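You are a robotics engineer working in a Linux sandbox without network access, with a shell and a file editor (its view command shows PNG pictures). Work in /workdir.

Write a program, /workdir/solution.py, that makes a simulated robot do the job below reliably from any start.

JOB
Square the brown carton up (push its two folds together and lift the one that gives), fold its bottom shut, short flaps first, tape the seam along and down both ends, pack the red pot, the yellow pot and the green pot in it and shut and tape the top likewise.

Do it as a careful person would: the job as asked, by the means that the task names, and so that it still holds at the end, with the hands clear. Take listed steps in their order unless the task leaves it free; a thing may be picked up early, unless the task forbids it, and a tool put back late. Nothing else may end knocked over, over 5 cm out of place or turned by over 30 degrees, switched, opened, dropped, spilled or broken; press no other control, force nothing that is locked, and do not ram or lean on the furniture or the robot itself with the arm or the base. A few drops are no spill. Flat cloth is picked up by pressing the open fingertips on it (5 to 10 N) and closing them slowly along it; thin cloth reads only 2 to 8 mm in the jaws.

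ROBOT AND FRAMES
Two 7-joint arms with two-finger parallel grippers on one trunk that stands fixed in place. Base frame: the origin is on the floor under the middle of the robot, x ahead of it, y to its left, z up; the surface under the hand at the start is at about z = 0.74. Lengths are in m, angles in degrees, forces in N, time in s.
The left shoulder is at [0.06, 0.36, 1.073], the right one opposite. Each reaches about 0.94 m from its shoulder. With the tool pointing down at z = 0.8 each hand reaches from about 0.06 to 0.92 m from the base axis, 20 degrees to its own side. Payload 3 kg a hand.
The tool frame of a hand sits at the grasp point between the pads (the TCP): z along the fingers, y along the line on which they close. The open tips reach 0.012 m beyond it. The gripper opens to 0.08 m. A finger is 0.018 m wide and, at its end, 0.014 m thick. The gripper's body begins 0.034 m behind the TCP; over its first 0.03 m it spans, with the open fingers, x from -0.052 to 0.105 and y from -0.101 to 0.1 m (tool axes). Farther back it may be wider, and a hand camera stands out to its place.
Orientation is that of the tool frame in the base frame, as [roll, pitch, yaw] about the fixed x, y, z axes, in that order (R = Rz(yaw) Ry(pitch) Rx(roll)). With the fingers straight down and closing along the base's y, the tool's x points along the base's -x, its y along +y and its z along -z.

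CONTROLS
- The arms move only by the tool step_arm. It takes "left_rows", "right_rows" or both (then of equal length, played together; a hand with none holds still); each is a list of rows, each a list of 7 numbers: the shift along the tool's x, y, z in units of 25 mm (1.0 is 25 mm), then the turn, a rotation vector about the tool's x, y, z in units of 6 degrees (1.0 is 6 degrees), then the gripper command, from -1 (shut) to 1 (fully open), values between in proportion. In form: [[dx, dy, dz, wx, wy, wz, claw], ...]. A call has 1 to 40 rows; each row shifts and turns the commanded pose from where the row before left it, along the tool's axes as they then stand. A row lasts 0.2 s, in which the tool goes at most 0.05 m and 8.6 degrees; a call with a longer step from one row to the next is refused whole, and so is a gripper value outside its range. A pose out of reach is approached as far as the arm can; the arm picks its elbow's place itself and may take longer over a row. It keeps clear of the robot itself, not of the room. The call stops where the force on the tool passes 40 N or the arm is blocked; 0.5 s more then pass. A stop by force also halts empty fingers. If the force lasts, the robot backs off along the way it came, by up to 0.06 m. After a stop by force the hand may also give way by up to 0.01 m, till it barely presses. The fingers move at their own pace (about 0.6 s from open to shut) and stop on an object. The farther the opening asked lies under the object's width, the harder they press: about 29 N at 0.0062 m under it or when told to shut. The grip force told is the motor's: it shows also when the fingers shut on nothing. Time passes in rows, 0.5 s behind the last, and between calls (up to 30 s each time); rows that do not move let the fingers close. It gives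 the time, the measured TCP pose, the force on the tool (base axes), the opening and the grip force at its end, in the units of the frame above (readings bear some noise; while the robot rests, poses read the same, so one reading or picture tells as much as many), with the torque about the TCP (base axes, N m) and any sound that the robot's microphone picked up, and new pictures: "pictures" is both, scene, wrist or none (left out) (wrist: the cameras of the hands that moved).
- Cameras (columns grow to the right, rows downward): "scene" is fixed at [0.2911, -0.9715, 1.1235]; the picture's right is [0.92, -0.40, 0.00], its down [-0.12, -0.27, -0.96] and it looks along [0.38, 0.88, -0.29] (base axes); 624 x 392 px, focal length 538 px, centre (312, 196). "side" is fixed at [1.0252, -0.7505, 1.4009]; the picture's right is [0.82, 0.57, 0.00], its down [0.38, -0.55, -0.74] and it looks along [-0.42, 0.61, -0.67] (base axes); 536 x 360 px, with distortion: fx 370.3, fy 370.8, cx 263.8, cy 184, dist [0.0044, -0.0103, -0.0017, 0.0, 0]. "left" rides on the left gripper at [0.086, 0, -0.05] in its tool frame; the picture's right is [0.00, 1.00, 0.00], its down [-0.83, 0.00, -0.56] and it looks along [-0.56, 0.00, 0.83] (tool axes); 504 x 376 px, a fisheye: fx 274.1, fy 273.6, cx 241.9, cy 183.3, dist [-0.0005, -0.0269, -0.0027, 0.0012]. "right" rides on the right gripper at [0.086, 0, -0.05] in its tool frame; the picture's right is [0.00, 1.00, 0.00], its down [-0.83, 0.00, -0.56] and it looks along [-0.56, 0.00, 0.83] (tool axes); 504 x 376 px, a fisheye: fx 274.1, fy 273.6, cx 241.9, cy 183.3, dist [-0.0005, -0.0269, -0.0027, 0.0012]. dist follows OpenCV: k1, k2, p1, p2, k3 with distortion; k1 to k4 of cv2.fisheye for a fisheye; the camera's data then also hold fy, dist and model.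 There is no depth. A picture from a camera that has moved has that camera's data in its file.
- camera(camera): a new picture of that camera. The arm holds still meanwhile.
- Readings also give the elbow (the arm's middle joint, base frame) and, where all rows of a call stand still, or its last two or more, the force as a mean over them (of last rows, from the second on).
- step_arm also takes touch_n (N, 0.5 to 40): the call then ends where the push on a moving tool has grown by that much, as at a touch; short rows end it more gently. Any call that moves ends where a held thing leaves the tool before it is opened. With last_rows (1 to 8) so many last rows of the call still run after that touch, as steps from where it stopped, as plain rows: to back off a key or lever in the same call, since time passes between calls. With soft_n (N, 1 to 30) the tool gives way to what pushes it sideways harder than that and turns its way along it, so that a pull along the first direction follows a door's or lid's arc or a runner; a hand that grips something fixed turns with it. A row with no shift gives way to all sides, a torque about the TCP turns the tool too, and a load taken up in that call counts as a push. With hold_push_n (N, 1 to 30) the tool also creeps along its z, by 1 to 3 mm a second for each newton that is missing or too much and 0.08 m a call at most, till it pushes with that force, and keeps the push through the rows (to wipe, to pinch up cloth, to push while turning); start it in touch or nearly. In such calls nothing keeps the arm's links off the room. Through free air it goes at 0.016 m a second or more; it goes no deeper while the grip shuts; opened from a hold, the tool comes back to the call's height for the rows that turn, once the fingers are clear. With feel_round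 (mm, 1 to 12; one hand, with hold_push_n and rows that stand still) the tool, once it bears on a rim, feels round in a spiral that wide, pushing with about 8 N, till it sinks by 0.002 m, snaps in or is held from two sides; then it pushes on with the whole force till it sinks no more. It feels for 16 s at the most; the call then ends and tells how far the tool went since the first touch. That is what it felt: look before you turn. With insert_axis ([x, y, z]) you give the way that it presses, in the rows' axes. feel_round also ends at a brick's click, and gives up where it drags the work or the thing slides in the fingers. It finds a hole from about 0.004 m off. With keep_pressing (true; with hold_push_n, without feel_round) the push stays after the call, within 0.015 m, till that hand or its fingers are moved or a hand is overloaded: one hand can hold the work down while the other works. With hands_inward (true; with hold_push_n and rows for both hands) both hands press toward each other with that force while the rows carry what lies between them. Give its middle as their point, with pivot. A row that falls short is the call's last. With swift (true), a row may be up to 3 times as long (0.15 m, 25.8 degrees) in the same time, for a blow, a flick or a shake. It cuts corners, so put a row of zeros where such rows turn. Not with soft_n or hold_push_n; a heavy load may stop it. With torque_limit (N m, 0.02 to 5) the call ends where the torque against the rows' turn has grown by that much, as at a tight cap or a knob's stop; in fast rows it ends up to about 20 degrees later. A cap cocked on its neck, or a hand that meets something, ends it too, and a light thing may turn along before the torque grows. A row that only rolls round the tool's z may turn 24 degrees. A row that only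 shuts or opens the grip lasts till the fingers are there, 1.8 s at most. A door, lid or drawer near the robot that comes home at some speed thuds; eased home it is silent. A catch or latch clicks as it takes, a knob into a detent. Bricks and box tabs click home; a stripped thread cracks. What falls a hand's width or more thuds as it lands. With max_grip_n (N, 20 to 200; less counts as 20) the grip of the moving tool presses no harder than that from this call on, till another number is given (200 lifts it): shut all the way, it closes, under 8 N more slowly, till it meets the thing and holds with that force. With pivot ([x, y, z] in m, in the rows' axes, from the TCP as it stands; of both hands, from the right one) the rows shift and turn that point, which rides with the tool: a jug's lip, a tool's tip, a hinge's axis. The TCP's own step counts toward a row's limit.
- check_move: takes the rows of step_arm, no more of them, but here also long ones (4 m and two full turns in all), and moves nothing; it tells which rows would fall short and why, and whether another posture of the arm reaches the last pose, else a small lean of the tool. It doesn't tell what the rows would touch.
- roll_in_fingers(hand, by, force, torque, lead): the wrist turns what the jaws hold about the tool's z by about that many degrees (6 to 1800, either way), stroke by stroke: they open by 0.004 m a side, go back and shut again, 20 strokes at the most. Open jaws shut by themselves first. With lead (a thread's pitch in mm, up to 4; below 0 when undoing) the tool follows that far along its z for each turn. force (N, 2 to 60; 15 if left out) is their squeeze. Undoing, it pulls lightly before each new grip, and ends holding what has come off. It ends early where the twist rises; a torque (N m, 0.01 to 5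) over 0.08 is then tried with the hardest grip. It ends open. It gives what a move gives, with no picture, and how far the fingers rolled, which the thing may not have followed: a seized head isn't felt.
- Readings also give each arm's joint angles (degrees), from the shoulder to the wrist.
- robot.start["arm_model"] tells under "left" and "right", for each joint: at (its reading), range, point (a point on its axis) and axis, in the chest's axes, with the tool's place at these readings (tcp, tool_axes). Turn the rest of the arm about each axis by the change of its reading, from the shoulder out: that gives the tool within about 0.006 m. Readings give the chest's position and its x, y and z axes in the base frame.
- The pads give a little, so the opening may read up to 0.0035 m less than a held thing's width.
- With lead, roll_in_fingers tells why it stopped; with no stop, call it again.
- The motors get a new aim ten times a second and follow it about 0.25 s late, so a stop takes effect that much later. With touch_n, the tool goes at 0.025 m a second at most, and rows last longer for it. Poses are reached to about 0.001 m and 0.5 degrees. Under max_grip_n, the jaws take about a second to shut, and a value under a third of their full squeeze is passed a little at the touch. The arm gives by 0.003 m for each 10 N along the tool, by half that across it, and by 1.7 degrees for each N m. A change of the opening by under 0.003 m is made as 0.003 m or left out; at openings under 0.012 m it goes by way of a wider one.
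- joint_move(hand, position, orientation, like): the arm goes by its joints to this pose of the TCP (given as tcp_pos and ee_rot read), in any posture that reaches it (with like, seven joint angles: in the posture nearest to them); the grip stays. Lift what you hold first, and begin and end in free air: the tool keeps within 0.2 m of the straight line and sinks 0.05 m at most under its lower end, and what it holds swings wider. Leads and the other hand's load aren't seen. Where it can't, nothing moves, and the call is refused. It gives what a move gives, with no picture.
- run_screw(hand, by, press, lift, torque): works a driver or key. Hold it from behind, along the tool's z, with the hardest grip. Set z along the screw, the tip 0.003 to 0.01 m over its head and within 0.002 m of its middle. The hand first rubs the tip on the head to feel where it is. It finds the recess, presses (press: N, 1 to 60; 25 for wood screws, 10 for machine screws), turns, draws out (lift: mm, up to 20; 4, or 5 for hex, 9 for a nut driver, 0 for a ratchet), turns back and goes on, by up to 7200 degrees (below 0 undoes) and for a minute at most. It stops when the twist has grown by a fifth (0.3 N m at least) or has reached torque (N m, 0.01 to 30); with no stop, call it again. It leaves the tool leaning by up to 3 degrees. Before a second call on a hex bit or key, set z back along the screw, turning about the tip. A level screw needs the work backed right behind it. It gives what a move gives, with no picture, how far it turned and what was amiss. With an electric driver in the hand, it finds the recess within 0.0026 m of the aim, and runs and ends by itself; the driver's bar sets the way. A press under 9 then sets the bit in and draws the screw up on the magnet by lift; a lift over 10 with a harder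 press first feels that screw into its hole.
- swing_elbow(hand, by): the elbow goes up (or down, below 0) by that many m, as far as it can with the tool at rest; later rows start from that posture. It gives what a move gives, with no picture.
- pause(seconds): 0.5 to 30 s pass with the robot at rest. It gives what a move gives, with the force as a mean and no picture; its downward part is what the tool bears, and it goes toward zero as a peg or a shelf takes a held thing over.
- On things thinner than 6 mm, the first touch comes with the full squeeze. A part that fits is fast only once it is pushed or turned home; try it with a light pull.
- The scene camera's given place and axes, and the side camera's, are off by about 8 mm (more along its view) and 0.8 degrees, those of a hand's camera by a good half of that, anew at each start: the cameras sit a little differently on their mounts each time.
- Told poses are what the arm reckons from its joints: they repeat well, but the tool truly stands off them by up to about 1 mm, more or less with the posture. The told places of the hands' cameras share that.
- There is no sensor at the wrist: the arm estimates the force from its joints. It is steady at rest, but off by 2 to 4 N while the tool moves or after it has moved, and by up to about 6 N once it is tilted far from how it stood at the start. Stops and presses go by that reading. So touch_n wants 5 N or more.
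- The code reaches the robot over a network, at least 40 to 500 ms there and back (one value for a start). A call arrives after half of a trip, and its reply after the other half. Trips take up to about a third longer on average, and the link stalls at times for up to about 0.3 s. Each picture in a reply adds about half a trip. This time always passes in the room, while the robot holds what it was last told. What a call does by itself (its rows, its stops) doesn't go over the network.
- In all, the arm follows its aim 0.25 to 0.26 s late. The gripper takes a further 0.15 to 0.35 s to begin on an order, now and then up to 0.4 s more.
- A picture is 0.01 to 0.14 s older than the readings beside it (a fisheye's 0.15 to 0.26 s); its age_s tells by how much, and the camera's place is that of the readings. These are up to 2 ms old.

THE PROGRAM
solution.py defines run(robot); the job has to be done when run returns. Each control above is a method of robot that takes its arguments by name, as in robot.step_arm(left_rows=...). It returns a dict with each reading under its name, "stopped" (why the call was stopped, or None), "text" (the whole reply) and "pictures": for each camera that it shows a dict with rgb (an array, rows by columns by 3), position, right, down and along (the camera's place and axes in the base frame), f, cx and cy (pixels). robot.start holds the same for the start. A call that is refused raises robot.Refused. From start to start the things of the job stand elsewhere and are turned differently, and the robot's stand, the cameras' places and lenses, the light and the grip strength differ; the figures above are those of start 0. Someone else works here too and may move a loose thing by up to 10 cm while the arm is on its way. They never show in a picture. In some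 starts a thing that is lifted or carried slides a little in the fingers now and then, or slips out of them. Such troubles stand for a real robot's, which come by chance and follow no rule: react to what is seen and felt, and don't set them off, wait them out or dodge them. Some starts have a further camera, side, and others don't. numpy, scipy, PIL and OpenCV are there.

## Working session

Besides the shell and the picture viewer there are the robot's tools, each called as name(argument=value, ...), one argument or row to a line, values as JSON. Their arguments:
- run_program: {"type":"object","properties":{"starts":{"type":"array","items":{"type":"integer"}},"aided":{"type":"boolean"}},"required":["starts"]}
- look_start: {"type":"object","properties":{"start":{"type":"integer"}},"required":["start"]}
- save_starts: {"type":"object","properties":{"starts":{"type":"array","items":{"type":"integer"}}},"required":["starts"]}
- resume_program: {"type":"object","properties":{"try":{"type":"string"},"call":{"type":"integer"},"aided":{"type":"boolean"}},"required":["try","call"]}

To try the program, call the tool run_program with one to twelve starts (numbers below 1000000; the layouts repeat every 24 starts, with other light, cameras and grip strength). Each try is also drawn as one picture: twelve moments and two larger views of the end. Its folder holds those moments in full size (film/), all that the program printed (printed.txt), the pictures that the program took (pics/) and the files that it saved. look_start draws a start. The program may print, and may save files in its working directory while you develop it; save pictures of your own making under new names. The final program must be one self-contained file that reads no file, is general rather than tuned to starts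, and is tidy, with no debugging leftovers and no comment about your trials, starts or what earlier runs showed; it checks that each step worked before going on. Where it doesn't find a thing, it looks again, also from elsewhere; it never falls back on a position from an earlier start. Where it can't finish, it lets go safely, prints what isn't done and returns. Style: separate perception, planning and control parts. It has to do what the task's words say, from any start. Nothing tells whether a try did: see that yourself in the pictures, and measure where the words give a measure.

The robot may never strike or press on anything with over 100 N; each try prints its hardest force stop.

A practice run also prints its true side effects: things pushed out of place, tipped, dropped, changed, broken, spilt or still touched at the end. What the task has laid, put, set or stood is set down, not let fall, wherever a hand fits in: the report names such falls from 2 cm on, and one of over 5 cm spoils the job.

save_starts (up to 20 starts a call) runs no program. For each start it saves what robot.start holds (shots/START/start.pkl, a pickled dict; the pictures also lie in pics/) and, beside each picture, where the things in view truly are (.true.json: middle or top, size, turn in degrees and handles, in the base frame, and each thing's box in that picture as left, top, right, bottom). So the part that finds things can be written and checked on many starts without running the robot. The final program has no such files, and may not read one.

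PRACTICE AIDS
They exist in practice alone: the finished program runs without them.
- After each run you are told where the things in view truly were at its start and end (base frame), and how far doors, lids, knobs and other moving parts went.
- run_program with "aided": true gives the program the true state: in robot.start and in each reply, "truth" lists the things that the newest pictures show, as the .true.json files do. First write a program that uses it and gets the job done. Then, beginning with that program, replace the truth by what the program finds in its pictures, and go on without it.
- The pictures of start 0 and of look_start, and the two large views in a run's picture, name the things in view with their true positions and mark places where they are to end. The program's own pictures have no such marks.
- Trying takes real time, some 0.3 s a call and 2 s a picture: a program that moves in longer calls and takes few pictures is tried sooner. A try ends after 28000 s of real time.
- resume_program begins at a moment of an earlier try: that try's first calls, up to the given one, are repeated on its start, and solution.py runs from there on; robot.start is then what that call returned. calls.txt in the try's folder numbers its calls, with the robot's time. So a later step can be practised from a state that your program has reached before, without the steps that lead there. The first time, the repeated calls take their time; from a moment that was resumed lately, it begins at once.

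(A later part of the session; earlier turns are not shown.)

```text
truly, parts that move: brown carton back bottom flap turns from 90 (shut) to 0 (open) degrees: 0 at the start, -4.3 to 90.4 on the way, 90 at the end; brown carton back wall turns from 90 (shut) to 0 (open) degrees: 178 at the start, 45 to 178 on the way, 91.5 at the end; brown carton right bottom flap turns from 90 (shut) to 0 (open) degrees: -0 at the start, -0 to 163.4 on the way, 89.7 at the end; brown carton front bottom flap turns from 90 (shut) to 0 (open) degrees: 0 at the start, -4.4 to 90.3 on the way, 90 at the end; brown carton left bottom flap turns from 90 (shut) to 0 (open) degrees: 0 at the start, 0 to 161.4 on the way, 89.7 at the end; brown carton right wall turns from 90 (shut) to 0 (open) degrees: 2 at the start, 2 to 135.1 on the way, 88.5 at the end; brown carton left wall turns from 90 (shut) to 0 (open) degrees: 2 at the start, 2 to 135.1 on the way, 88.5 at the end; brown carton back top flap turns from 90 (shut) to 0 (open) degrees: 0 at the start, -102.9 to 90.3 on the way, 90.1 at the end
done 487 calls

start 31: the program ran to its end; ended at 997 s after 592 calls; force stops 0; side effects: none; picture: runs/063_start31/film.png
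truly, at the start (base frame, m): brown carton middle [0.72, -0.145, 0.742], turned -90.0 degrees; red pot middle [0.743, 0.135, 0.76], turned -24.0 degrees; brown carton inside top [0.675, -0.145, 0.818], turned -90.0 degrees; yellow pot middle [0.77, 0.009, 0.76], turned -3.0 degrees; green pot middle [0.639, 0.145, 0.76], turned -177.0 degrees; brown carton back bottom flap middle [0.631, -0.295, 0.751], turned to 0.0 degrees (shut 90.0, open 0.0); brown carton right bottom flap middle [0.635, -0.33, 0.744], turned to -0.0 degrees (shut 90.0, open 0.0); brown carton front bottom flap middle [0.631, -0.145, 0.742], turned to 0.0 degrees (shut 90.0, open 0.0); brown carton back wall middle [0.72, -0.295, 0.751], turned to 178.0 degrees (shut 90.0, open 0.0); brown carton left bottom flap middle [0.635, -0.11, 0.748], turned to 0.0 degrees (shut 90.0, open 0.0); brown carton right wall middle [0.72, -0.33, 0.744], turned to 2.0 degrees (shut 90.0, open 0.0); brown carton left wall middle [0.72, -0.11, 0.748], turned to 2.0 degrees (shut 90.0, open 0.0); brown carton back top flap middle [0.809, -0.295, 0.751], turned to 0.0 degrees (shut 90.0, open 0.0); brown carton right top flap middle [0.805, -0.33, 0.744], turned to -0.0 degrees (shut 90.0, open 0.0); brown carton front top flap middle [0.809, -0.145, 0.742], turned to 0.0 degrees (shut 90.0, open 0.0); brown carton left top flap middle [0.805, -0.11, 0.748], turned to 0.0 degrees (shut 90.0, open 0.0)
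truly, at the end (base frame, m): brown carton middle [0.635, 0.027, 0.792], turned -21.0 degrees; red pot middle [0.608, 0.006, 0.766], turned 45.0 degrees; brown carton inside top [0.608, -0.045, 0.748], turned -21.0 degrees; yellow pot middle [0.579, -0.082, 0.765], turned -34.0 degrees; green pot middle [0.625, -0.048, 0.765], turned -175.0 degrees; brown carton left top flap middle [0.54, -0.019, 0.839], turned to 90.0 degrees (shut 90.0, open 0.0); brown carton front top flap middle [0.621, -0.009, 0.843], turned to 90.3 degrees (shut 90.0, open 0.0); brown carton back top flap middle [0.596, -0.082, 0.843], turned to 90.2 degrees (shut 90.0, open 0.0); brown carton left wall middle [0.504, -0.006, 0.792], turned to 89.1 degrees (shut 90.0, open 0.0); brown carton right top flap middle [0.678, -0.072, 0.839], turned to 90.0 degrees (shut 90.0, open 0.0); brown carton back wall middle [0.583, -0.117, 0.792], turned to 90.9 degrees (shut 90.0, open 0.0); brown carton left bottom flap middle [0.54, -0.019, 0.745], turned to 89.7 degrees (shut 90.0, open 0.0); brown carton right wall middle [0.713, -0.085, 0.792], turned to 89.1 degrees (shut 90.0, open 0.0); brown carton front bottom flap middle [0.621, -0.009, 0.742], turned to 90.0 degrees (shut 90.0, open 0.0); brown carton back bottom flap middle [0.596, -0.082, 0.742], turned to 90.0 degrees (shut 90.0, open 0.0)
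truly, parts that move: brown carton back bottom flap turns from 90 (shut) to 0 (open) degrees: 0 at the start, -3.5 to 90.4 on the way, 90 at the end; brown carton right bottom flap turns from 90 (shut) to 0 (open) degrees: -0 at the start, -0 to 160.8 on the way, 89.7 at the end; brown carton front bottom flap turns from 90 (shut) to 0 (open) degrees: 0 at the start, -3.5 to 90.4 on the way, 90 at the end; brown carton back wall turns from 90 (shut) to 0 (open) degrees: 178 at the start, 45 to 178 on the way, 90.9 at the end; brown carton left bottom flap turns from 90 (shut) to 0 (open) degrees: 0 at the start, 0 to 164.7 on the way, 89.7 at the end; brown carton right wall turns from 90 (shut) to 0 (open) degrees: 2 at the start, 2 to 135.1 on the way, 89.1 at the end; brown carton left wall turns from 90 (shut) to 0 (open) degrees: 2 at the start, 2 to 135.1 on the way, 89.1 at the end; brown carton back top flap turns from 90 (shut) to 0 (open) degrees: 0 at the start, -103.7 to 90.4 on the way, 90.2 at the end
A move was cut short: stopped in row 4 (right hand): the held thing left the tool; the com
A move was cut short: stopped in row 9 (right hand): the held thing left the tool; the com
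A move was cut short: stopped in row 8 (left hand): the held thing left the tool; the comm
A move was cut short: stopped in row 11 (right hand): the held thing left the tool; the co
done 592 calls

start 32: the program ran to its end; ended at 380 s after 231 calls; force stops 0; side effects: none; picture: runs/063_start32/film.png
truly, at the start (base frame, m): brown carton middle [0.72, -0.045, 0.742], turned -90.0 degrees; red pot middle [0.827, 0.257, 0.76], turned 93.0 degrees; brown carton inside top [0.675, -0.045, 0.818], turned -90.0 degrees; yellow pot middle [0.707, 0.276, 0.76], turned -41.0 degrees; green pot middle [0.844, 0.131, 0.76], turned 162.0 degrees; brown carton back wall middle [0.72, -0.195, 0.751], turned to 178.0 degrees (shut 90.0, open 0.0); brown carton back bottom flap middle [0.631, -0.195, 0.751], turned to 0.0 degrees (shut 90.0, open 0.0); brown carton right wall middle [0.72, -0.23, 0.744], turned to 2.0 degrees (shut 90.0, open 0.0); brown carton right bottom flap middle [0.635, -0.23, 0.744], turned to -0.0 degrees (shut 90.0, open 0.0); brown carton front bottom flap middle [0.631, -0.045, 0.742], turned to 0.0 degrees (shut 90.0, open 0.0); brown carton back top flap middle [0.809, -0.195, 0.751], turned to 0.0 degrees (shut 90.0, open 0.0); brown carton left wall middle [0.72, -0.01, 0.748], turned to 2.0 degrees (shut 90.0, open 0.0); brown carton left bottom flap middle [0.635, -0.01, 0.748], turned to 0.0 degrees (shut 90.0, open 0.0); brown carton right top flap middle [0.805, -0.23, 0.744], turned to -0.0 degrees (shut 90.0, open 0.0); brown carton front top flap middle [0.809, -0.045, 0.742], turned to 0.0 degrees (shut 90.0, open 0.0); brown carton left top flap middle [0.805, -0.01, 0.748], turned to 0.0 degrees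 (shut 90.0, open 0.0)
truly, at the end (base frame, m): brown carton middle [0.649, 0.01, 0.866], turned 158.0 degrees; red pot middle [0.827, 0.257, 0.76], turned 93.0 degrees; brown carton inside top [0.62, -0.061, 0.911], turned 158.0 degrees; yellow pot middle [0.631, 0.255, 0.76], turned -44.0 degrees; green pot middle [0.844, 0.131, 0.76], turned 162.0 degrees; brown carton back bottom flap middle [0.597, -0.102, 0.94], turned to 52.7 degrees (shut 90.0, open 0.0); brown carton front bottom flap middle [0.637, -0.018, 0.94], turned to 52.7 degrees (shut 90.0, open 0.0); brown carton right bottom flap middle [0.549, -0.033, 0.914], turned to 88.6 degrees (shut 90.0, open 0.0); brown carton back wall middle [0.586, -0.13, 0.866], turned to 92.0 degrees (shut 90.0, open 0.0); brown carton right wall middle [0.514, -0.018, 0.866], turned to 88.0 degrees (shut 90.0, open 0.0); brown carton left bottom flap middle [0.686, -0.087, 0.914], turned to 88.6 degrees (shut 90.0, open 0.0); brown carton left wall middle [0.721, -0.102, 0.866], turned to 88.0 degrees (shut 90.0, open 0.0); brown carton right top flap middle [0.514, -0.018, 0.782], turned to -0.0 degrees (shut 90.0, open 0.0); brown carton back top flap middle [0.586, -0.129, 0.778], turned to 1.3 degrees (shut 90.0, open 0.0); brown carton front top flap middle [0.648, 0.009, 0.778], turned to 1.2 degrees (shut 90.0, open 0.0); brown carton left top flap middle [0.721, -0.102, 0.782], turned to -0.1 degrees (shut 90.0, open 0.0)
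truly, parts that move: brown carton back wall turns from 90 (shut) to 0 (open) degrees: 178 at the start, 45 to 178 on the way, 92 at the end; brown carton back bottom flap turns from 90 (shut) to 0 (open) degrees: 0 at the start, -4.2 to 90.3 on the way, 52.7 at the end; brown carton right wall turns from 90 (shut) to 0 (open) degrees: 2 at the start, 2 to 135.1 on the way, 88 at the end; brown carton right bottom flap turns from 90 (shut) to 0 (open) degrees: -0 at the start, -0 to 161.7 on the way, 88.6 at the end; brown carton front bottom flap turns from 90 (shut) to 0 (open) degrees: 0 at the start, -4.3 to 90.3 on the way, 52.7 at the end; brown carton back top flap turns from 90 (shut) to 0 (open) degrees: 0 at the start, -0.7 to 1.6 on the way, 1.3 at the end; brown carton left wall turns from 90 (shut) to 0 (open) degrees: 2 at the start, 2 to 135.1 on the way, 88 at the end; brown carton left bottom flap turns from 90 (shut) to 0 (open) degrees: 0 at the start, 0 to 162.2 on the way, 88.6 at the end
The yellow pot has moved.
A move was cut short: stopped in row 4 (right hand): the held thing left the tool; the com
The tape gun is not to be seen.
The tape gun is not to be seen.
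The arms cannot reach it.
The arms cannot reach it.
FAILED 7 tape the bottom

start 34: the program ran to its end; ended at 1419 s after 862 calls; force stops 1, the hardest at 40 N; side effects: none; picture: runs/063_start34/film.png
truly, at the start (base frame, m): brown carton middle [0.665, -0.204, 0.742], turned -112.0 degrees; red pot middle [0.725, 0.012, 0.76], turned 104.0 degrees; brown carton inside top [0.623, -0.187, 0.818], turned -112.0 degrees; yellow pot middle [0.682, 0.204, 0.76], turned -68.0 degrees; green pot middle [0.811, 0.093, 0.76], turned -1.0 degrees; brown carton back bottom flap middle [0.526, -0.309, 0.751], turned to 0.0 degrees (shut 90.0, open 0.0); brown carton front bottom flap middle [0.582, -0.17, 0.742], turned to 0.0 degrees (shut 90.0, open 0.0); brown carton left bottom flap middle [0.599, -0.139, 0.748], turned to 0.0 degrees (shut 90.0, open 0.0); brown carton right bottom flap middle [0.516, -0.343, 0.744], turned to -0.0 degrees (shut 90.0, open 0.0); brown carton back wall middle [0.608, -0.343, 0.751], turned to 178.0 degrees (shut 90.0, open 0.0); brown carton left wall middle [0.678, -0.171, 0.748], turned to 2.0 degrees (shut 90.0, open 0.0); brown carton right wall middle [0.594, -0.375, 0.744], turned to 2.0 degrees (shut 90.0, open 0.0); brown carton back top flap middle [0.69, -0.376, 0.751], turned to 0.0 degrees (shut 90.0, open 0.0); brown carton front top flap middle [0.747, -0.238, 0.742], turned to 0.0 degrees (shut 90.0, open 0.0); brown carton left top flap middle [0.756, -0.204, 0.748], turned to 0.0 degrees (shut 90.0, open 0.0); brown carton right top flap middle [0.673, -0.407, 0.744], turned to -0.0 degrees (shut 90.0, open 0.0)
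truly, at the end (base frame, m): brown carton middle [0.61, 0.041, 0.792], turned -17.0 degrees; red pot middle [0.59, 0.017, 0.765], turned 171.0 degrees; brown carton inside top [0.588, -0.032, 0.748], turned -17.0 degrees; yellow pot middle [0.558, -0.072, 0.766], turned -54.0 degrees; green pot middle [0.607, -0.037, 0.765], turned -133.0 degrees; red tape gun middle [0.702, -0.587, 0.769], turned -30.0 degrees; brown carton left top flap middle [0.519, -0.011, 0.839], turned to 90.0 degrees (shut 90.0, open 0.0); brown carton front top flap middle [0.599, 0.005, 0.843], turned to 90.3 degrees (shut 90.0, open 0.0); brown carton back top flap middle [0.579, -0.07, 0.843], turned to 90.2 degrees (shut 90.0, open 0.0); brown carton left wall middle [0.482, 0.0, 0.792], turned to 88.9 degrees (shut 90.0, open 0.0); brown carton back wall middle [0.568, -0.107, 0.792], turned to 91.1 degrees (shut 90.0, open 0.0); brown carton left bottom flap middle [0.519, -0.011, 0.745], turned to 89.7 degrees (shut 90.0, open 0.0); brown carton front bottom flap middle [0.599, 0.005, 0.742], turned to 90.0 degrees (shut 90.0, open 0.0); brown carton back bottom flap middle [0.579, -0.07, 0.742], turned to 90.0 degrees (shut 90.0, open 0.0); brown carton right wall middle [0.696, -0.065, 0.792], turned to 88.9 degrees (shut 90.0, open 0.0); leaflet middle [0.953, -0.248, 0.873], turned -76.0 degrees
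truly, parts that move: brown carton back bottom flap turns from 90 (shut) to 0 (open) degrees: 0 at the start, -3.9 to 90.4 on the way, 90 at the end; brown carton front bottom flap turns from 90 (shut) to 0 (open) degrees: 0 at the start, -4 to 90.3 on the way, 90 at the end; brown carton left bottom flap turns from 90 (shut) to 0 (open) degrees: 0 at the start, 0 to 158.8 on the way, 89.7 at the end; brown carton right bottom flap turns from 90 (shut) to 0 (open) degrees: -0 at the start, -0 to 165.6 on the way, 89.7 at the end; brown carton back wall turns from 90 (shut) to 0 (open) degrees: 178 at the start, 45 to 178 on the way, 91.1 at the end; brown carton left wall turns from 90 (shut) to 0 (open) degrees: 2 at the start, 2 to 135.1 on the way, 88.9 at the end; brown carton right wall turns from 90 (shut) to 0 (open) degrees: 2 at the start, 2 to 135.1 on the way, 88.9 at the end; brown carton back top flap turns from 90 (shut) to 0 (open) degrees: 0 at the start, -102.9 to 90.4 on the way, 90.2 at the end
The tape does not run along the seam and down both ends.
The tape does not run along the seam and down both ends.
The roller does not meet the carton.
A move was cut short: stopped in row 5 (left hand): the held thing left the tool; the comm
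The tape gun has slid in the fingers.
A move was cut short: stopped in row 8 (left hand): the force on the tool passed its limit
The tape does not run along the seam and down both ends.
The roller does not meet the carton.
The tape gun has slid in the fingers.
FAILED 15 tape the top

start 35: the program ran to its end; ended at 312 s after 229 calls; force stops 1, the hardest at 43 N; side effects: none; picture: runs/063_start35/film.png
truly, at the start (base frame, m): brown carton middle [0.591, -0.124, 0.742], turned -93.0 degrees; red pot middle [0.498, 0.083, 0.76], turned 54.0 degrees; brown carton inside top [0.547, -0.122, 0.818], turned -93.0 degrees; yellow pot middle [0.605, 0.142, 0.76], turned -122.0 degrees; green pot middle [0.732, 0.064, 0.76], turned -72.0 degrees; brown carton back wall middle [0.583, -0.274, 0.751], turned to 178.0 degrees (shut 90.0, open 0.0); brown carton back top flap middle [0.671, -0.279, 0.751], turned to 0.0 degrees (shut 90.0, open 0.0); brown carton right wall middle [0.581, -0.309, 0.744], turned to 2.0 degrees (shut 90.0, open 0.0); brown carton right top flap middle [0.665, -0.314, 0.744], turned to -0.0 degrees (shut 90.0, open 0.0); brown carton back bottom flap middle [0.494, -0.269, 0.751], turned to 0.0 degrees (shut 90.0, open 0.0); brown carton right bottom flap middle [0.496, -0.304, 0.744], turned to -0.0 degrees (shut 90.0, open 0.0); red tape gun middle [0.629, -0.486, 0.769], turned 31.0 degrees; brown carton front top flap middle [0.68, -0.13, 0.742], turned to 0.0 degrees (shut 90.0, open 0.0); brown carton left wall middle [0.593, -0.089, 0.748], turned to 2.0 degrees (shut 90.0, open 0.0); brown carton left top flap middle [0.678, -0.094, 0.748], turned to 0.0 degrees (shut 90.0, open 0.0); brown carton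 front bottom flap middle [0.503, -0.119, 0.742], turned to 0.0 degrees (shut 90.0, open 0.0)
truly, at the end (base frame, m): brown carton middle [0.629, 0.123, 0.742], turned -89.0 degrees; red pot middle [0.475, 0.265, 0.76], turned 54.0 degrees; brown carton inside top [0.584, 0.122, 0.818], turned -89.0 degrees; yellow pot middle [0.64, 0.31, 0.76], turned -122.0 degrees; green pot middle [0.775, 0.31, 0.76], turned -72.0 degrees; brown carton back bottom flap middle [0.542, 0.009, 0.845], turned to 0.0 degrees (shut 90.0, open 0.0); brown carton back wall middle [0.631, 0.011, 0.845], turned to 138.5 degrees (shut 90.0, open 0.0); brown carton right bottom flap middle [0.547, -0.046, 0.792], turned to -0.0 degrees (shut 90.0, open 0.0); brown carton back top flap middle [0.72, 0.013, 0.845], turned to 0.0 degrees (shut 90.0, open 0.0); brown carton right wall middle [0.632, -0.045, 0.792], turned to 41.5 degrees (shut 90.0, open 0.0); brown carton right top flap middle [0.717, -0.043, 0.792], turned to -0.0 degrees (shut 90.0, open 0.0); brown carton left bottom flap middle [0.543, 0.176, 0.795], turned to 0.0 degrees (shut 90.0, open 0.0); brown carton left wall middle [0.628, 0.178, 0.795], turned to 41.5 degrees (shut 90.0, open 0.0); brown carton front bottom flap middle [0.54, 0.121, 0.742], turned to 0.2 degrees (shut 90.0, open 0.0); brown carton left top flap middle [0.713, 0.18, 0.795], turned to 0.0 degrees (shut 90.0, open 0.0); brown carton front top flap middle [0.718, 0.125, 0.742], turned to 0.1 degrees (shut 90.0, open 0.0)
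truly, parts that move: brown carton back wall turns from 90 (shut) to 0 (open) degrees: 178 at the start, 84.5 to 178 on the way, 138.5 at the end; brown carton back top flap turns from 90 (shut) to 0 (open) degrees: 0 at the start, 0 to 0 on the way, 0 at the end; brown carton right wall turns from 90 (shut) to 0 (open) degrees: 2 at the start, 2 to 95.5 on the way, 41.5 at the end; brown carton right top flap turns from 90 (shut) to 0 (open) degrees: -0 at the start, -0 to -0 on the way, -0 at the end; brown carton back bottom flap turns from 90 (shut) to 0 (open) degrees: 0 at the start, 0 to 0 on the way, 0 at the end; brown carton right bottom flap turns from 90 (shut) to 0 (open) degrees: -0 at the start, -0 to -0 on the way, -0 at the end; brown carton front top flap turns from 90 (shut) to 0 (open) degrees: 0 at the start, 0 to 0.1 on the way, 0.1 at the end; brown carton left wall turns from 90 (shut) to 0 (open) degrees: 2 at the start, 2 to 95.5 on the way, 41.5 at the end
A move was cut short: stopped in row 14 (right hand): the force on the tool passed its lim
The carton is not to be seen.
The carton is not to be seen.
The carton is not to be seen.
The carton is not to be seen.
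FAILED 3 square the carton up

start 36: the program ran to its end; ended at 730 s after 442 calls; force stops 0; side effects: none; picture: runs/063_start36/film.png
truly, at the start (base frame, m): brown carton middle [0.726, -0.133, 0.742], turned -71.0 degrees; red pot middle [0.69, 0.224, 0.76], turned 21.0 degrees; brown carton inside top [0.684, -0.147, 0.818], turned -71.0 degrees; yellow pot middle [0.772, 0.14, 0.76], turned -11.0 degrees; green pot middle [0.724, 0.061, 0.76], turned 5.0 degrees; brown carton left bottom flap middle [0.635, -0.127, 0.748], turned to 0.0 degrees (shut 90.0, open 0.0); brown carton front bottom flap middle [0.643, -0.162, 0.742], turned to 0.0 degrees (shut 90.0, open 0.0); brown carton back bottom flap middle [0.692, -0.303, 0.751], turned to 0.0 degrees (shut 90.0, open 0.0); brown carton right bottom flap middle [0.707, -0.335, 0.744], turned to -0.0 degrees (shut 90.0, open 0.0); brown carton left wall middle [0.715, -0.099, 0.748], turned to 2.0 degrees (shut 90.0, open 0.0); brown carton back wall middle [0.776, -0.274, 0.751], turned to 178.0 degrees (shut 90.0, open 0.0); brown carton right wall middle [0.787, -0.308, 0.744], turned to 2.0 degrees (shut 90.0, open 0.0); brown carton left top flap middle [0.795, -0.072, 0.748], turned to 0.0 degrees (shut 90.0, open 0.0); brown carton front top flap middle [0.81, -0.104, 0.742], turned to 0.0 degrees (shut 90.0, open 0.0); brown carton back top flap middle [0.859, -0.245, 0.751], turned to 0.0 degrees (shut 90.0, open 0.0)
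truly, at the end (base frame, m): brown carton middle [0.659, 0.023, 0.792], turned -23.0 degrees; red pot middle [0.632, 0.001, 0.765], turned 21.0 degrees; brown carton inside top [0.63, -0.048, 0.748], turned -23.0 degrees; yellow pot middle [0.596, -0.085, 0.765], turned -41.0 degrees; green pot middle [0.644, -0.054, 0.765], turned 4.0 degrees; brown carton left top flap middle [0.562, -0.02, 0.839], turned to 90.0 degrees (shut 90.0, open 0.0); brown carton front top flap middle [0.644, -0.012, 0.843], turned to 90.3 degrees (shut 90.0, open 0.0); brown carton back top flap middle [0.616, -0.084, 0.843], turned to 90.2 degrees (shut 90.0, open 0.0); brown carton right top flap middle [0.698, -0.076, 0.839], turned to 90.0 degrees (shut 90.0, open 0.0); brown carton back wall middle [0.601, -0.119, 0.792], turned to 90.5 degrees (shut 90.0, open 0.0); brown carton left wall middle [0.527, -0.005, 0.792], turned to 89.5 degrees (shut 90.0, open 0.0); brown carton right wall middle [0.733, -0.091, 0.792], turned to 89.5 degrees (shut 90.0, open 0.0); brown carton left bottom flap middle [0.562, -0.02, 0.745], turned to 89.7 degrees (shut 90.0, open 0.0); brown carton front bottom flap middle [0.644, -0.012, 0.742], turned to 90.0 degrees (shut 90.0, open 0.0); brown carton back bottom flap middle [0.616, -0.084, 0.742], turned to 90.0 degrees (shut 90.0, open 0.0); brown carton right bottom flap middle [0.698, -0.076, 0.745], turned to 89.7 degrees (shut 90.0, open 0.0)
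truly, parts that move: brown carton left bottom flap turns from 90 (shut) to 0 (open) degrees: 0 at the start, 0 to 163.5 on the way, 89.7 at the end; brown carton front bottom flap turns from 90 (shut) to 0 (open) degrees: 0 at the start, -4.2 to 90.3 on the way, 90 at the end; brown carton back bottom flap turns from 90 (shut) to 0 (open) degrees: 0 at the start, -4.6 to 90.3 on the way, 90 at the end; brown carton right bottom flap turns from 90 (shut) to 0 (open) degrees: -0 at the start, -0 to 161.1 on the way, 89.7 at the end; brown carton left wall turns from 90 (shut) to 0 (open) degrees: 2 at the start, 2 to 135.1 on the way, 89.5 at the end; brown carton back wall turns from 90 (shut) to 0 (open) degrees: 178 at the start, 45 to 178 on the way, 90.5 at the end; brown carton right wall turns from 90 (shut) to 0 (open) degrees: 2 at the start, 2 to 135.1 on the way, 89.5 at the end; brown carton left top flap turns from 90 (shut) to 0 (open) degrees: 0 at the start, 0 to 162.3 on the way, 90 at the end
done 442 calls

start 38: the program ran to its end; ended at 838 s after 443 calls; force stops 0; side effects: none; picture: runs/063_start38/film.png
truly, at the start (base frame, m): brown carton middle [0.669, -0.077, 0.742], turned -87.0 degrees; red pot middle [0.574, 0.103, 0.76], turned -87.0 degrees; brown carton inside top [0.625, -0.079, 0.818], turned -87.0 degrees; yellow pot middle [0.799, 0.314, 0.76], turned 32.0 degrees; green pot middle [0.725, 0.152, 0.76], turned -157.0 degrees; brown carton back bottom flap middle [0.588, -0.231, 0.751], turned to 0.0 degrees (shut 90.0, open 0.0); brown carton front bottom flap middle [0.581, -0.081, 0.742], turned to 0.0 degrees (shut 90.0, open 0.0); brown carton left bottom flap middle [0.583, -0.046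, 0.748], turned to 0.0 degrees (shut 90.0, open 0.0); brown carton right bottom flap middle [0.593, -0.266, 0.744], turned to -0.0 degrees (shut 90.0, open 0.0); brown carton back wall middle [0.676, -0.227, 0.751], turned to 178.0 degrees (shut 90.0, open 0.0); brown carton left wall middle [0.668, -0.042, 0.748], turned to 2.0 degrees (shut 90.0, open 0.0); brown carton right wall middle [0.678, -0.262, 0.744], turned to 2.0 degrees (shut 90.0, open 0.0); brown carton back top flap middle [0.765, -0.223, 0.751], turned to 0.0 degrees (shut 90.0, open 0.0); brown carton front top flap middle [0.758, -0.073, 0.742], turned to 0.0 degrees (shut 90.0, open 0.0); brown carton left top flap middle [0.753, -0.038, 0.748], turned to 0.0 degrees (shut 90.0, open 0.0); brown carton right top flap middle [0.763, -0.258, 0.744], turned to -0.0 degrees (shut 90.0, open 0.0)
truly, at the end (base frame, m): brown carton middle [0.648, 0.026, 0.792], turned -18.0 degrees; red pot middle [0.627, 0.002, 0.765], turned -82.0 degrees; brown carton inside top [0.625, -0.047, 0.748], turned -18.0 degrees; yellow pot middle [0.596, -0.087, 0.766], turned 36.0 degrees; green pot middle [0.643, -0.052, 0.765], turned -154.0 degrees; brown carton left top flap middle [0.556, -0.024, 0.839], turned to 90.0 degrees (shut 90.0, open 0.0); brown carton front top flap middle [0.636, -0.01, 0.843], turned to 90.3 degrees (shut 90.0, open 0.0); brown carton back top flap middle [0.616, -0.085, 0.843], turned to 90.2 degrees (shut 90.0, open 0.0); brown carton left wall middle [0.52, -0.014, 0.792], turned to 88.6 degrees (shut 90.0, open 0.0); brown carton back wall middle [0.604, -0.121, 0.792], turned to 91.4 degrees (shut 90.0, open 0.0); brown carton right top flap middle [0.696, -0.071, 0.839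], turned to 90.0 degrees (shut 90.0, open 0.0); brown carton left bottom flap middle [0.556, -0.024, 0.745], turned to 89.7 degrees (shut 90.0, open 0.0); brown carton right wall middle [0.733, -0.082, 0.792], turned to 88.6 degrees (shut 90.0, open 0.0); brown carton front bottom flap middle [0.636, -0.01, 0.742], turned to 90.0 degrees (shut 90.0, open 0.0); brown carton back bottom flap middle [0.616, -0.085, 0.742], turned to 90.0 degrees (shut 90.0, open 0.0)
truly, parts that move: brown carton back bottom flap turns from 90 (shut) to 0 (open) degrees: 0 at the start, -5.3 to 90.3 on the way, 90 at the end; brown carton front bottom flap turns from 90 (shut) to 0 (open) degrees: 0 at the start, -4.6 to 90.4 on the way, 90 at the end; brown carton left bottom flap turns from 90 (shut) to 0 (open) degrees: 0 at the start, 0 to 163.9 on the way, 89.7 at the end; brown carton right bottom flap turns from 90 (shut) to 0 (open) degrees: -0 at the start, -0 to 160.9 on the way, 89.7 at the end; brown carton back wall turns from 90 (shut) to 0 (open) degrees: 178 at the start, 45 to 178 on the way, 91.4 at the end; brown carton left wall turns from 90 (shut) to 0 (open) degrees: 2 at the start, 2 to 135.1 on the way, 88.6 at the end; brown carton right wall turns from 90 (shut) to 0 (open) degrees: 2 at the start, 2 to 135.1 on the way, 88.6 at the end; brown carton back top flap turns from 90 (shut) to 0 (open) degrees: 0 at the start, -103.1 to 90.4 on the way, 90.2 at the end
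The tape does not run along the seam and down both ends.
done 443 calls

start 39: the program ran to its end; ended at 928 s after 541 calls; force stops 1, the hardest at 40 N; side effects: none; picture: runs/063_start39/film.png
truly, at the start (base frame, m): brown carton middle [0.678, -0.224, 0.742], turned -94.0 degrees; red pot middle [0.579, 0.12, 0.76], turned 61.0 degrees; brown carton inside top [0.634, -0.22, 0.818], turned -94.0 degrees; yellow pot middle [0.673, -0.028, 0.76], turned 68.0 degrees; green pot middle [0.666, 0.137, 0.76], turned 19.0 degrees; brown carton left bottom flap middle [0.596, -0.182, 0.748], turned to 0.0 degrees (shut 90.0, open 0.0); brown carton front bottom flap middle [0.59, -0.217, 0.742], turned to 0.0 degrees (shut 90.0, open 0.0); brown carton back bottom flap middle [0.578, -0.366, 0.751], turned to 0.0 degrees (shut 90.0, open 0.0); brown carton left wall middle [0.681, -0.189, 0.748], turned to 2.0 degrees (shut 90.0, open 0.0); brown carton right bottom flap middle [0.579, -0.402, 0.744], turned to -0.0 degrees (shut 90.0, open 0.0); brown carton back wall middle [0.667, -0.373, 0.751], turned to 178.0 degrees (shut 90.0, open 0.0); brown carton right wall middle [0.664, -0.409, 0.744], turned to 2.0 degrees (shut 90.0, open 0.0); brown carton left top flap middle [0.766, -0.195, 0.748], turned to 0.0 degrees (shut 90.0, open 0.0); brown carton front top flap middle [0.767, -0.231, 0.742], turned to 0.0 degrees (shut 90.0, open 0.0); brown carton back top flap middle [0.755, -0.38, 0.751], turned to 0.0 degrees (shut 90.0, open 0.0); brown carton right top flap middle [0.749, -0.415, 0.744], turned to -0.0 degrees (shut 90.0, open 0.0)
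truly, at the end (base frame, m): brown carton middle [0.649, 0.028, 0.792], turned -21.0 degrees; red pot middle [0.623, 0.006, 0.765], turned 123.0 degrees; brown carton inside top [0.622, -0.043, 0.748], turned -21.0 degrees; yellow pot middle [0.59, -0.082, 0.765], turned -31.0 degrees; green pot middle [0.637, -0.049, 0.765], turned 23.0 degrees; brown carton left top flap middle [0.553, -0.018, 0.839], turned to 90.0 degrees (shut 90.0, open 0.0); brown carton front top flap middle [0.635, -0.007, 0.843], turned to 90.3 degrees (shut 90.0, open 0.0); brown carton back top flap middle [0.609, -0.08, 0.843], turned to 90.2 degrees (shut 90.0, open 0.0); brown carton left wall middle [0.517, -0.005, 0.792], turned to 89.5 degrees (shut 90.0, open 0.0); brown carton back wall middle [0.596, -0.116, 0.792], turned to 90.5 degrees (shut 90.0, open 0.0); brown carton right top flap middle [0.691, -0.07, 0.839], turned to 90.0 degrees (shut 90.0, open 0.0); brown carton left bottom flap middle [0.553, -0.018, 0.745], turned to 89.7 degrees (shut 90.0, open 0.0); brown carton right wall middle [0.727, -0.083, 0.792], turned to 89.5 degrees (shut 90.0, open 0.0); brown carton front bottom flap middle [0.635, -0.007, 0.742], turned to 90.0 degrees (shut 90.0, open 0.0); brown carton back bottom flap middle [0.609, -0.08, 0.742], turned to 90.0 degrees (shut 90.0, open 0.0)
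truly, parts that move: brown carton left bottom flap turns from 90 (shut) to 0 (open) degrees: 0 at the start, 0 to 165.3 on the way, 89.7 at the end; brown carton front bottom flap turns from 90 (shut) to 0 (open) degrees: 0 at the start, -4.3 to 90.3 on the way, 90 at the end; brown carton back bottom flap turns from 90 (shut) to 0 (open) degrees: 0 at the start, -4.7 to 90.4 on the way, 90 at the end; brown carton left wall turns from 90 (shut) to 0 (open) degrees: 2 at the start, 2 to 135.1 on the way, 89.5 at the end; brown carton right bottom flap turns from 90 (shut) to 0 (open) degrees: -0 at the start, -0 to 159.1 on the way, 89.7 at the end; brown carton back wall turns from 90 (shut) to 0 (open) degrees: 178 at the start, 45 to 178 on the way, 90.5 at the end; brown carton right wall turns from 90 (shut) to 0 (open) degrees: 2 at the start, 2 to 135.1 on the way, 89.5 at the end; brown carton left top flap turns from 90 (shut) to 0 (open) degrees: 0 at the start, 0 to 160.7 on the way, 90 at the end
The red pot has moved.
A move was cut short: stopped in row 5 (left hand): the held thing left the tool; the comm
A move was cut short: stopped in row 8 (left hand): the force on the tool passed its limit
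done 541 calls

start 41: the program ran to its end; ended at 919 s after 582 calls; force stops 0; side effects: none; picture: runs/063_start41/film.png
truly, at the start (base frame, m): brown carton middle [0.671, -0.167, 0.742], turned -92.0 degrees; red pot middle [0.55, 0.119, 0.76], turned -1.0 degrees; brown carton inside top [0.626, -0.165, 0.818], turned -92.0 degrees; yellow pot middle [0.502, -0.014, 0.76], turned 105.0 degrees; green pot middle [0.699, 0.071, 0.76], turned -85.0 degrees; brown carton back bottom flap middle [0.576, -0.313, 0.751], turned to 0.0 degrees (shut 90.0, open 0.0); brown carton right bottom flap middle [0.578, -0.348, 0.744], turned to -0.0 degrees (shut 90.0, open 0.0); brown carton front bottom flap middle [0.582, -0.163, 0.742], turned to 0.0 degrees (shut 90.0, open 0.0); brown carton back wall middle [0.665, -0.316, 0.751], turned to 178.0 degrees (shut 90.0, open 0.0); brown carton right wall middle [0.663, -0.352, 0.744], turned to 2.0 degrees (shut 90.0, open 0.0); brown carton left bottom flap middle [0.588, -0.128, 0.748], turned to 0.0 degrees (shut 90.0, open 0.0); brown carton left wall middle [0.672, -0.132, 0.748], turned to 2.0 degrees (shut 90.0, open 0.0); brown carton back top flap middle [0.754, -0.32, 0.751], turned to 0.0 degrees (shut 90.0, open 0.0); brown carton right top flap middle [0.748, -0.355, 0.744], turned to -0.0 degrees (shut 90.0, open 0.0); brown carton front top flap middle [0.76, -0.17, 0.742], turned to 0.0 degrees (shut 90.0, open 0.0); brown carton left top flap middle [0.757, -0.135, 0.748], turned to 0.0 degrees (shut 90.0, open 0.0)
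truly, at the end (base frame, m): brown carton middle [0.646, 0.03, 0.792], turned -17.0 degrees; red pot middle [0.625, 0.004, 0.765], turned 65.0 degrees; brown carton inside top [0.623, -0.044, 0.748], turned -17.0 degrees; yellow pot middle [0.593, -0.083, 0.766], turned 111.0 degrees; green pot middle [0.643, -0.049, 0.766], turned -81.0 degrees; brown carton left top flap middle [0.554, -0.022, 0.839], turned to 90.0 degrees (shut 90.0, open 0.0); brown carton front top flap middle [0.634, -0.007, 0.843], turned to 90.3 degrees (shut 90.0, open 0.0); brown carton back top flap middle [0.614, -0.081, 0.843], turned to 90.2 degrees (shut 90.0, open 0.0); brown carton left wall middle [0.517, -0.012, 0.792], turned to 89.1 degrees (shut 90.0, open 0.0); brown carton back wall middle [0.603, -0.118, 0.792], turned to 90.9 degrees (shut 90.0, open 0.0); brown carton right top flap middle [0.695, -0.066, 0.839], turned to 90.0 degrees (shut 90.0, open 0.0); brown carton left bottom flap middle [0.554, -0.022, 0.745], turned to 89.7 degrees (shut 90.0, open 0.0); brown carton front bottom flap middle [0.634, -0.007, 0.742], turned to 90.0 degrees (shut 90.0, open 0.0); brown carton back bottom flap middle [0.614, -0.081, 0.742], turned to 90.0 degrees (shut 90.0, open 0.0)
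truly, parts that move: brown carton back bottom flap turns from 90 (shut) to 0 (open) degrees: 0 at the start, -4 to 90.4 on the way, 90 at the end; brown carton right bottom flap turns from 90 (shut) to 0 (open) degrees: -0 at the start, -0 to 162.8 on the way, 89.7 at the end; brown carton front bottom flap turns from 90 (shut) to 0 (open) degrees: 0 at the start, -4.1 to 90.3 on the way, 90 at the end; brown carton back wall turns from 90 (shut) to 0 (open) degrees: 178 at the start, 45 to 178 on the way, 90.9 at the end; brown carton right wall turns from 90 (shut) to 0 (open) degrees: 2 at the start, 2 to 135.1 on the way, 89.1 at the end; brown carton left bottom flap turns from 90 (shut) to 0 (open) degrees: 0 at the start, 0 to 161 on the way, 89.7 at the end; brown carton left wall turns from 90 (shut) to 0 (open) degrees: 2 at the start, 2 to 135.1 on the way, 89.1 at the end; brown carton back top flap turns from 90 (shut) to 0 (open) degrees: 0 at the start, -102.9 to 90.4 on the way, 90.2 at the end
The tape does not run along the seam and down both ends.
The roller does not meet the carton.
done 582 calls

start 42: the program ran to its end; ended at 1579 s after 778 calls; force stops 1, the hardest at 40 N; side effects: none; picture: runs/063_start42/film.png
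truly, at the start (base frame, m): brown carton middle [0.709, -0.12, 0.742], turned -89.0 degrees; red pot middle [0.534, -0.024, 0.76], turned -10.0 degrees; brown carton inside top [0.665, -0.121, 0.818], turned -89.0 degrees; yellow pot middle [0.58, 0.102, 0.76], turned 163.0 degrees; green pot middle [0.693, 0.049, 0.76], turned -110.0 degrees; brown carton back bottom flap middle [0.623, -0.272, 0.751], turned to 0.0 degrees (shut 90.0, open 0.0); brown carton right bottom flap middle [0.628, -0.307, 0.744], turned to -0.0 degrees (shut 90.0, open 0.0); brown carton front bottom flap middle [0.62, -0.122, 0.742], turned to 0.0 degrees (shut 90.0, open 0.0); brown carton left bottom flap middle [0.624, -0.087, 0.748], turned to 0.0 degrees (shut 90.0, open 0.0); brown carton back wall middle [0.712, -0.27, 0.751], turned to 178.0 degrees (shut 90.0, open 0.0); brown carton right wall middle [0.713, -0.305, 0.744], turned to 2.0 degrees (shut 90.0, open 0.0); brown carton left wall middle [0.709, -0.085, 0.748], turned to 2.0 degrees (shut 90.0, open 0.0); brown carton left top flap middle [0.793, -0.083, 0.748], turned to 0.0 degrees (shut 90.0, open 0.0); brown carton back top flap middle [0.801, -0.268, 0.751], turned to 0.0 degrees (shut 90.0, open 0.0); brown carton right top flap middle [0.798, -0.303, 0.744], turned to -0.0 degrees (shut 90.0, open 0.0); brown carton front top flap middle [0.798, -0.118, 0.742], turned to 0.0 degrees (shut 90.0, open 0.0)
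truly, at the end (base frame, m): brown carton middle [0.653, 0.041, 0.792], turned -17.0 degrees; red pot middle [0.632, 0.017, 0.765], turned -4.0 degrees; brown carton inside top [0.63, -0.032, 0.748], turned -17.0 degrees; yellow pot middle [0.604, -0.074, 0.765], turned 170.0 degrees; green pot middle [0.647, -0.037, 0.765], turned -104.0 degrees; brown carton left top flap middle [0.562, -0.011, 0.839], turned to 90.0 degrees (shut 90.0, open 0.0); brown carton front top flap middle [0.642, 0.004, 0.843], turned to 90.3 degrees (shut 90.0, open 0.0); brown carton back top flap middle [0.624, -0.071, 0.843], turned to 90.2 degrees (shut 90.0, open 0.0); brown carton left wall middle [0.526, -0.001, 0.792], turned to 88.2 degrees (shut 90.0, open 0.0); brown carton back wall middle [0.612, -0.107, 0.792], turned to 91.8 degrees (shut 90.0, open 0.0); brown carton right top flap middle [0.703, -0.056, 0.839], turned to 90.0 degrees (shut 90.0, open 0.0); brown carton left bottom flap middle [0.562, -0.011, 0.745], turned to 89.7 degrees (shut 90.0, open 0.0); brown carton front bottom flap middle [0.642, 0.004, 0.742], turned to 90.0 degrees (shut 90.0, open 0.0); brown carton right wall middle [0.74, -0.066, 0.792], turned to 88.2 degrees (shut 90.0, open 0.0); brown carton back bottom flap middle [0.624, -0.071, 0.742], turned to 90.0 degrees (shut 90.0, open 0.0)
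truly, parts that move: brown carton back bottom flap turns from 90 (shut) to 0 (open) degrees: 0 at the start, -4.3 to 90.3 on the way, 90 at the end; brown carton right bottom flap turns from 90 (shut) to 0 (open) degrees: -0 at the start, -0.1 to 162.9 on the way, 89.7 at the end; brown carton front bottom flap turns from 90 (shut) to 0 (open) degrees: 0 at the start, -4.2 to 90.3 on the way, 90 at the end; brown carton left bottom flap turns from 90 (shut) to 0 (open) degrees: 0 at the start, 0 to 161.8 on the way, 89.7 at the end; brown carton back wall turns from 90 (shut) to 0 (open) degrees: 178 at the start, 45 to 178 on the way, 91.8 at the end; brown carton right wall turns from 90 (shut) to 0 (open) degrees: 2 at the start, 2 to 135.1 on the way, 88.2 at the end; brown carton left wall turns from 90 (shut) to 0 (open) degrees: 2 at the start, 2 to 135.1 on the way, 88.2 at the end; brown carton left top flap turns from 90 (shut) to 0 (open) degrees: 0 at the start, 0 to 162.1 on the way, 90 at the end
A move was cut short: stopped in row 18 (right hand): the force on the tool passed its lim
The tape does not run along the seam and down both ends.
The tape does not run along the seam and down both ends.
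The roller does not meet the carton.
The tape does not run along the seam and down both ends.
The tape does not run along the seam and down both ends.
FAILED 15 tape the top
```

```bash
cd /workdir
python3 tools/summ.py 63 | cut -c1-170 | grep -v "^.*low score\|REFUSED" | head -130
```

```text
##### 063_start34
   7@199 #263 !! TROUBLE the tape does not run along the seam and down both ends
   7@199 #348 !! TROUBLE the tape does not run along the seam and down both ends
   7@199 #387 SLID red ta [-30.0, 19.0, -0.0]->[-29.0, 16.0, 1.0] tilt 90
   7@199 #420 !! TROUBLE the roller does not meet the carton
   7@199 #423 SLID red ta [-29.0, 16.0, 1.0]->[-25.0, 3.0, 4.0] tilt 7
   11@511 #526 !! TROUBLE a move was cut short: stopped in row 5 (left hand): the held thing left the tool; the commanded pose is now the measured one
   15@610 #625 SLID red ta [-31.0, 19.0, 0.0]->[-29.0, 18.0, 5.0] tilt 9
   15@610 #626 !! TROUBLE the tape gun has slid in the fingers
   15@610 #647 SLID red ta [-29.0, 18.0, 5.0]->[-29.0, 18.0, -0.0] tilt 0
   15@610 #656 !! TROUBLE a move was cut short: stopped in row 8 (left hand): the force on the tool passed its limit at 40 N (the readings are from after the stop); the c
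   15@610 #717 SLID red ta [-29.0, 17.0, 1.0]->[-32.0, 19.0, 1.0] tilt 2
   15@610 #740 !! TROUBLE the tape does not run along the seam and down both ends
   15@610 #764 SLID red ta [-32.0, 19.0, 1.0]->[-29.0, 19.0, 0.0] tilt 0
   15@610 #800 !! TROUBLE the roller does not meet the carton
   15@610 #803 SLID red ta [-29.0, 17.0, 1.0]->[-25.0, 15.0, 4.0] tilt 7
   15@610 #839 SLID red ta [-25.0, 15.0, 4.0]->[-29.0, 18.0, -0.0] tilt 0
   15@610 #848 SLID red ta [-30.0, 19.0, -1.0]->[-29.0, 17.0, 3.0] tilt 95
   15@610 #852 !! TROUBLE the tape gun has slid in the fingers
   15@610 #862 FAILED 15 tape the top
##### 063_start35
   3@113 #128 !! TROUBLE a move was cut short: stopped in row 14 (right hand): the force on the tool passed its limit at 43 N (the readings are from after the stop); the 
   3@113 #133 find_carton None
   3@113 #138 find_carton None
   3@113 #144 find_carton None
   3@113 #149 find_carton None
   3@113 #154 find_carton None
   3@113 #154 !! TROUBLE the carton is not to be seen
   3@113 #158 find_carton None
   3@113 #163 find_carton None
   3@113 #169 find_carton None
   3@113 #174 find_carton None
   3@113 #179 find_carton None
   3@113 #179 !! TROUBLE the carton is not to be seen
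   3@113 #183 find_carton None
   3@113 #188 find_carton None
   3@113 #194 find_carton None
   3@113 #199 find_carton None
   3@113 #204 find_carton None
   3@113 #204 !! TROUBLE the carton is not to be seen
   3@113 #208 find_carton None
   3@113 #213 find_carton None
   3@113 #219 find_carton None
   3@113 #224 find_carton None
   3@113 #229 find_carton None
   3@113 #229 !! TROUBLE the carton is not to be seen
   3@113 #229 FAILED 3 square the carton up
##### 063_start31
   7@182 #226 !! TROUBLE a move was cut short: stopped in row 4 (right hand): the held thing left the tool; the commanded pose is now the measured one
   7@182 #233 find_gun None
   7@182 #269 !! TROUBLE a move was cut short: stopped in row 9 (right hand): the held thing left the tool; the commanded pose is now the measured one
   7@182 #275 find_gun None
   10@368 #381 !! TROUBLE a move was cut short: stopped in row 8 (left hand): the held thing left the tool; the commanded pose is now the measured one
   15@493 #539 !! TROUBLE a move was cut short: stopped in row 11 (right hand): the held thing left the tool; the commanded pose is now the measured one
   15@493 #590 == done
##### 063_start39
   10@298 #307 !! TROUBLE the red pot has moved
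   12@366 #381 !! TROUBLE a move was cut short: stopped in row 5 (left hand): the held thing left the tool; the commanded pose is now the measured one
   15@440 #459 !! TROUBLE a move was cut short: stopped in row 8 (left hand): the force on the tool passed its limit at 40 N (the readings are from after the stop); the c
   15@440 #539 == done
##### 063_start28
   1@25 #34 !! TROUBLE the green pot has moved
   10@303 #332 SLID red po [-5.0, 0.0, 5.0]->[-9.0, 0.0, 12.0] tilt 0
   15@421 #487 == done
##### 063_start41
   7@199 #267 !! TROUBLE the tape does not run along the seam and down both ends
   7@199 #340 !! TROUBLE the roller does not meet the carton
   7@199 #343 SLID red ta [-30.0, 17.0, 1.0]->[-30.0, 17.0, 6.0] tilt 9
   15@507 #580 == done
##### 063_start38
   15@360 #425 !! TROUBLE the tape does not run along the seam and down both ends
   15@360 #441 == done
##### 063_start42
   3@113 #122 !! TROUBLE a move was cut short: stopped in row 18 (right hand): the force on the tool passed its limit at 40 N (the readings are from after the stop); the 
   15@403 #467 !! TROUBLE the tape does not run along the seam and down both ends
   15@403 #545 !! TROUBLE the tape does not run along the seam and down both ends
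   15@403 #605 !! TROUBLE the roller does not meet the carton
   15@403 #608 SLID red ta [-29.0, 17.0, -1.0]->[-25.0, 2.0, 3.0] tilt 5
   15@403 #644 SLID red ta [-25.0, 2.0, 3.0]->[-30.0, 17.0, 0.0] tilt 0
   15@403 #698 !! TROUBLE the tape does not run along the seam and down both ends
   15@403 #776 !! TROUBLE the tape does not run along the seam and down both ends
   15@403 #776 FAILED 15 tape the top
##### 063_start26
   11@299 #316 !! TROUBLE a move was cut short: stopped in row 5 (left hand): the held thing left the tool; the commanded pose is now the measured one
   15@400 #465 == done
##### 063_start36
   15@374 #440 == done
##### 063_start29
   12@346 #378 SLID green  [-5.0, 1.0, 5.0]->[-4.0, -0.0, 14.0] tilt 0
   15@419 #485 == done
##### 063_start32
   1@25 #34 !! TROUBLE the yellow pot has moved
   7@135 #158 !! TROUBLE a move was cut short: stopped in row 4 (right hand): the held thing left the tool; the commanded pose is now the measured one
   7@135 #167 find_gun None
   7@135 #172 find_gun None
   7@135 #172 find_gun None
   7@135 #178 find_gun None
   7@135 #178 find_gun None
   7@135 #178 !! TROUBLE the tape gun is not to be seen
   7@135 #184 find_gun None
   7@135 #189 find_gun None
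   7@135 #189 find_gun None
   7@135 #195 find_gun None
   7@135 #195 find_gun None
   7@135 #195 !! TROUBLE the tape gun is not to be seen
   7@135 #201 find_gun None
   7@135 #219 !! TROUBLE the arms cannot reach it
   7@135 #231 !! TROUBLE the arms cannot reach it
   7@135 #231 FAILED 7 tape the bottom
```

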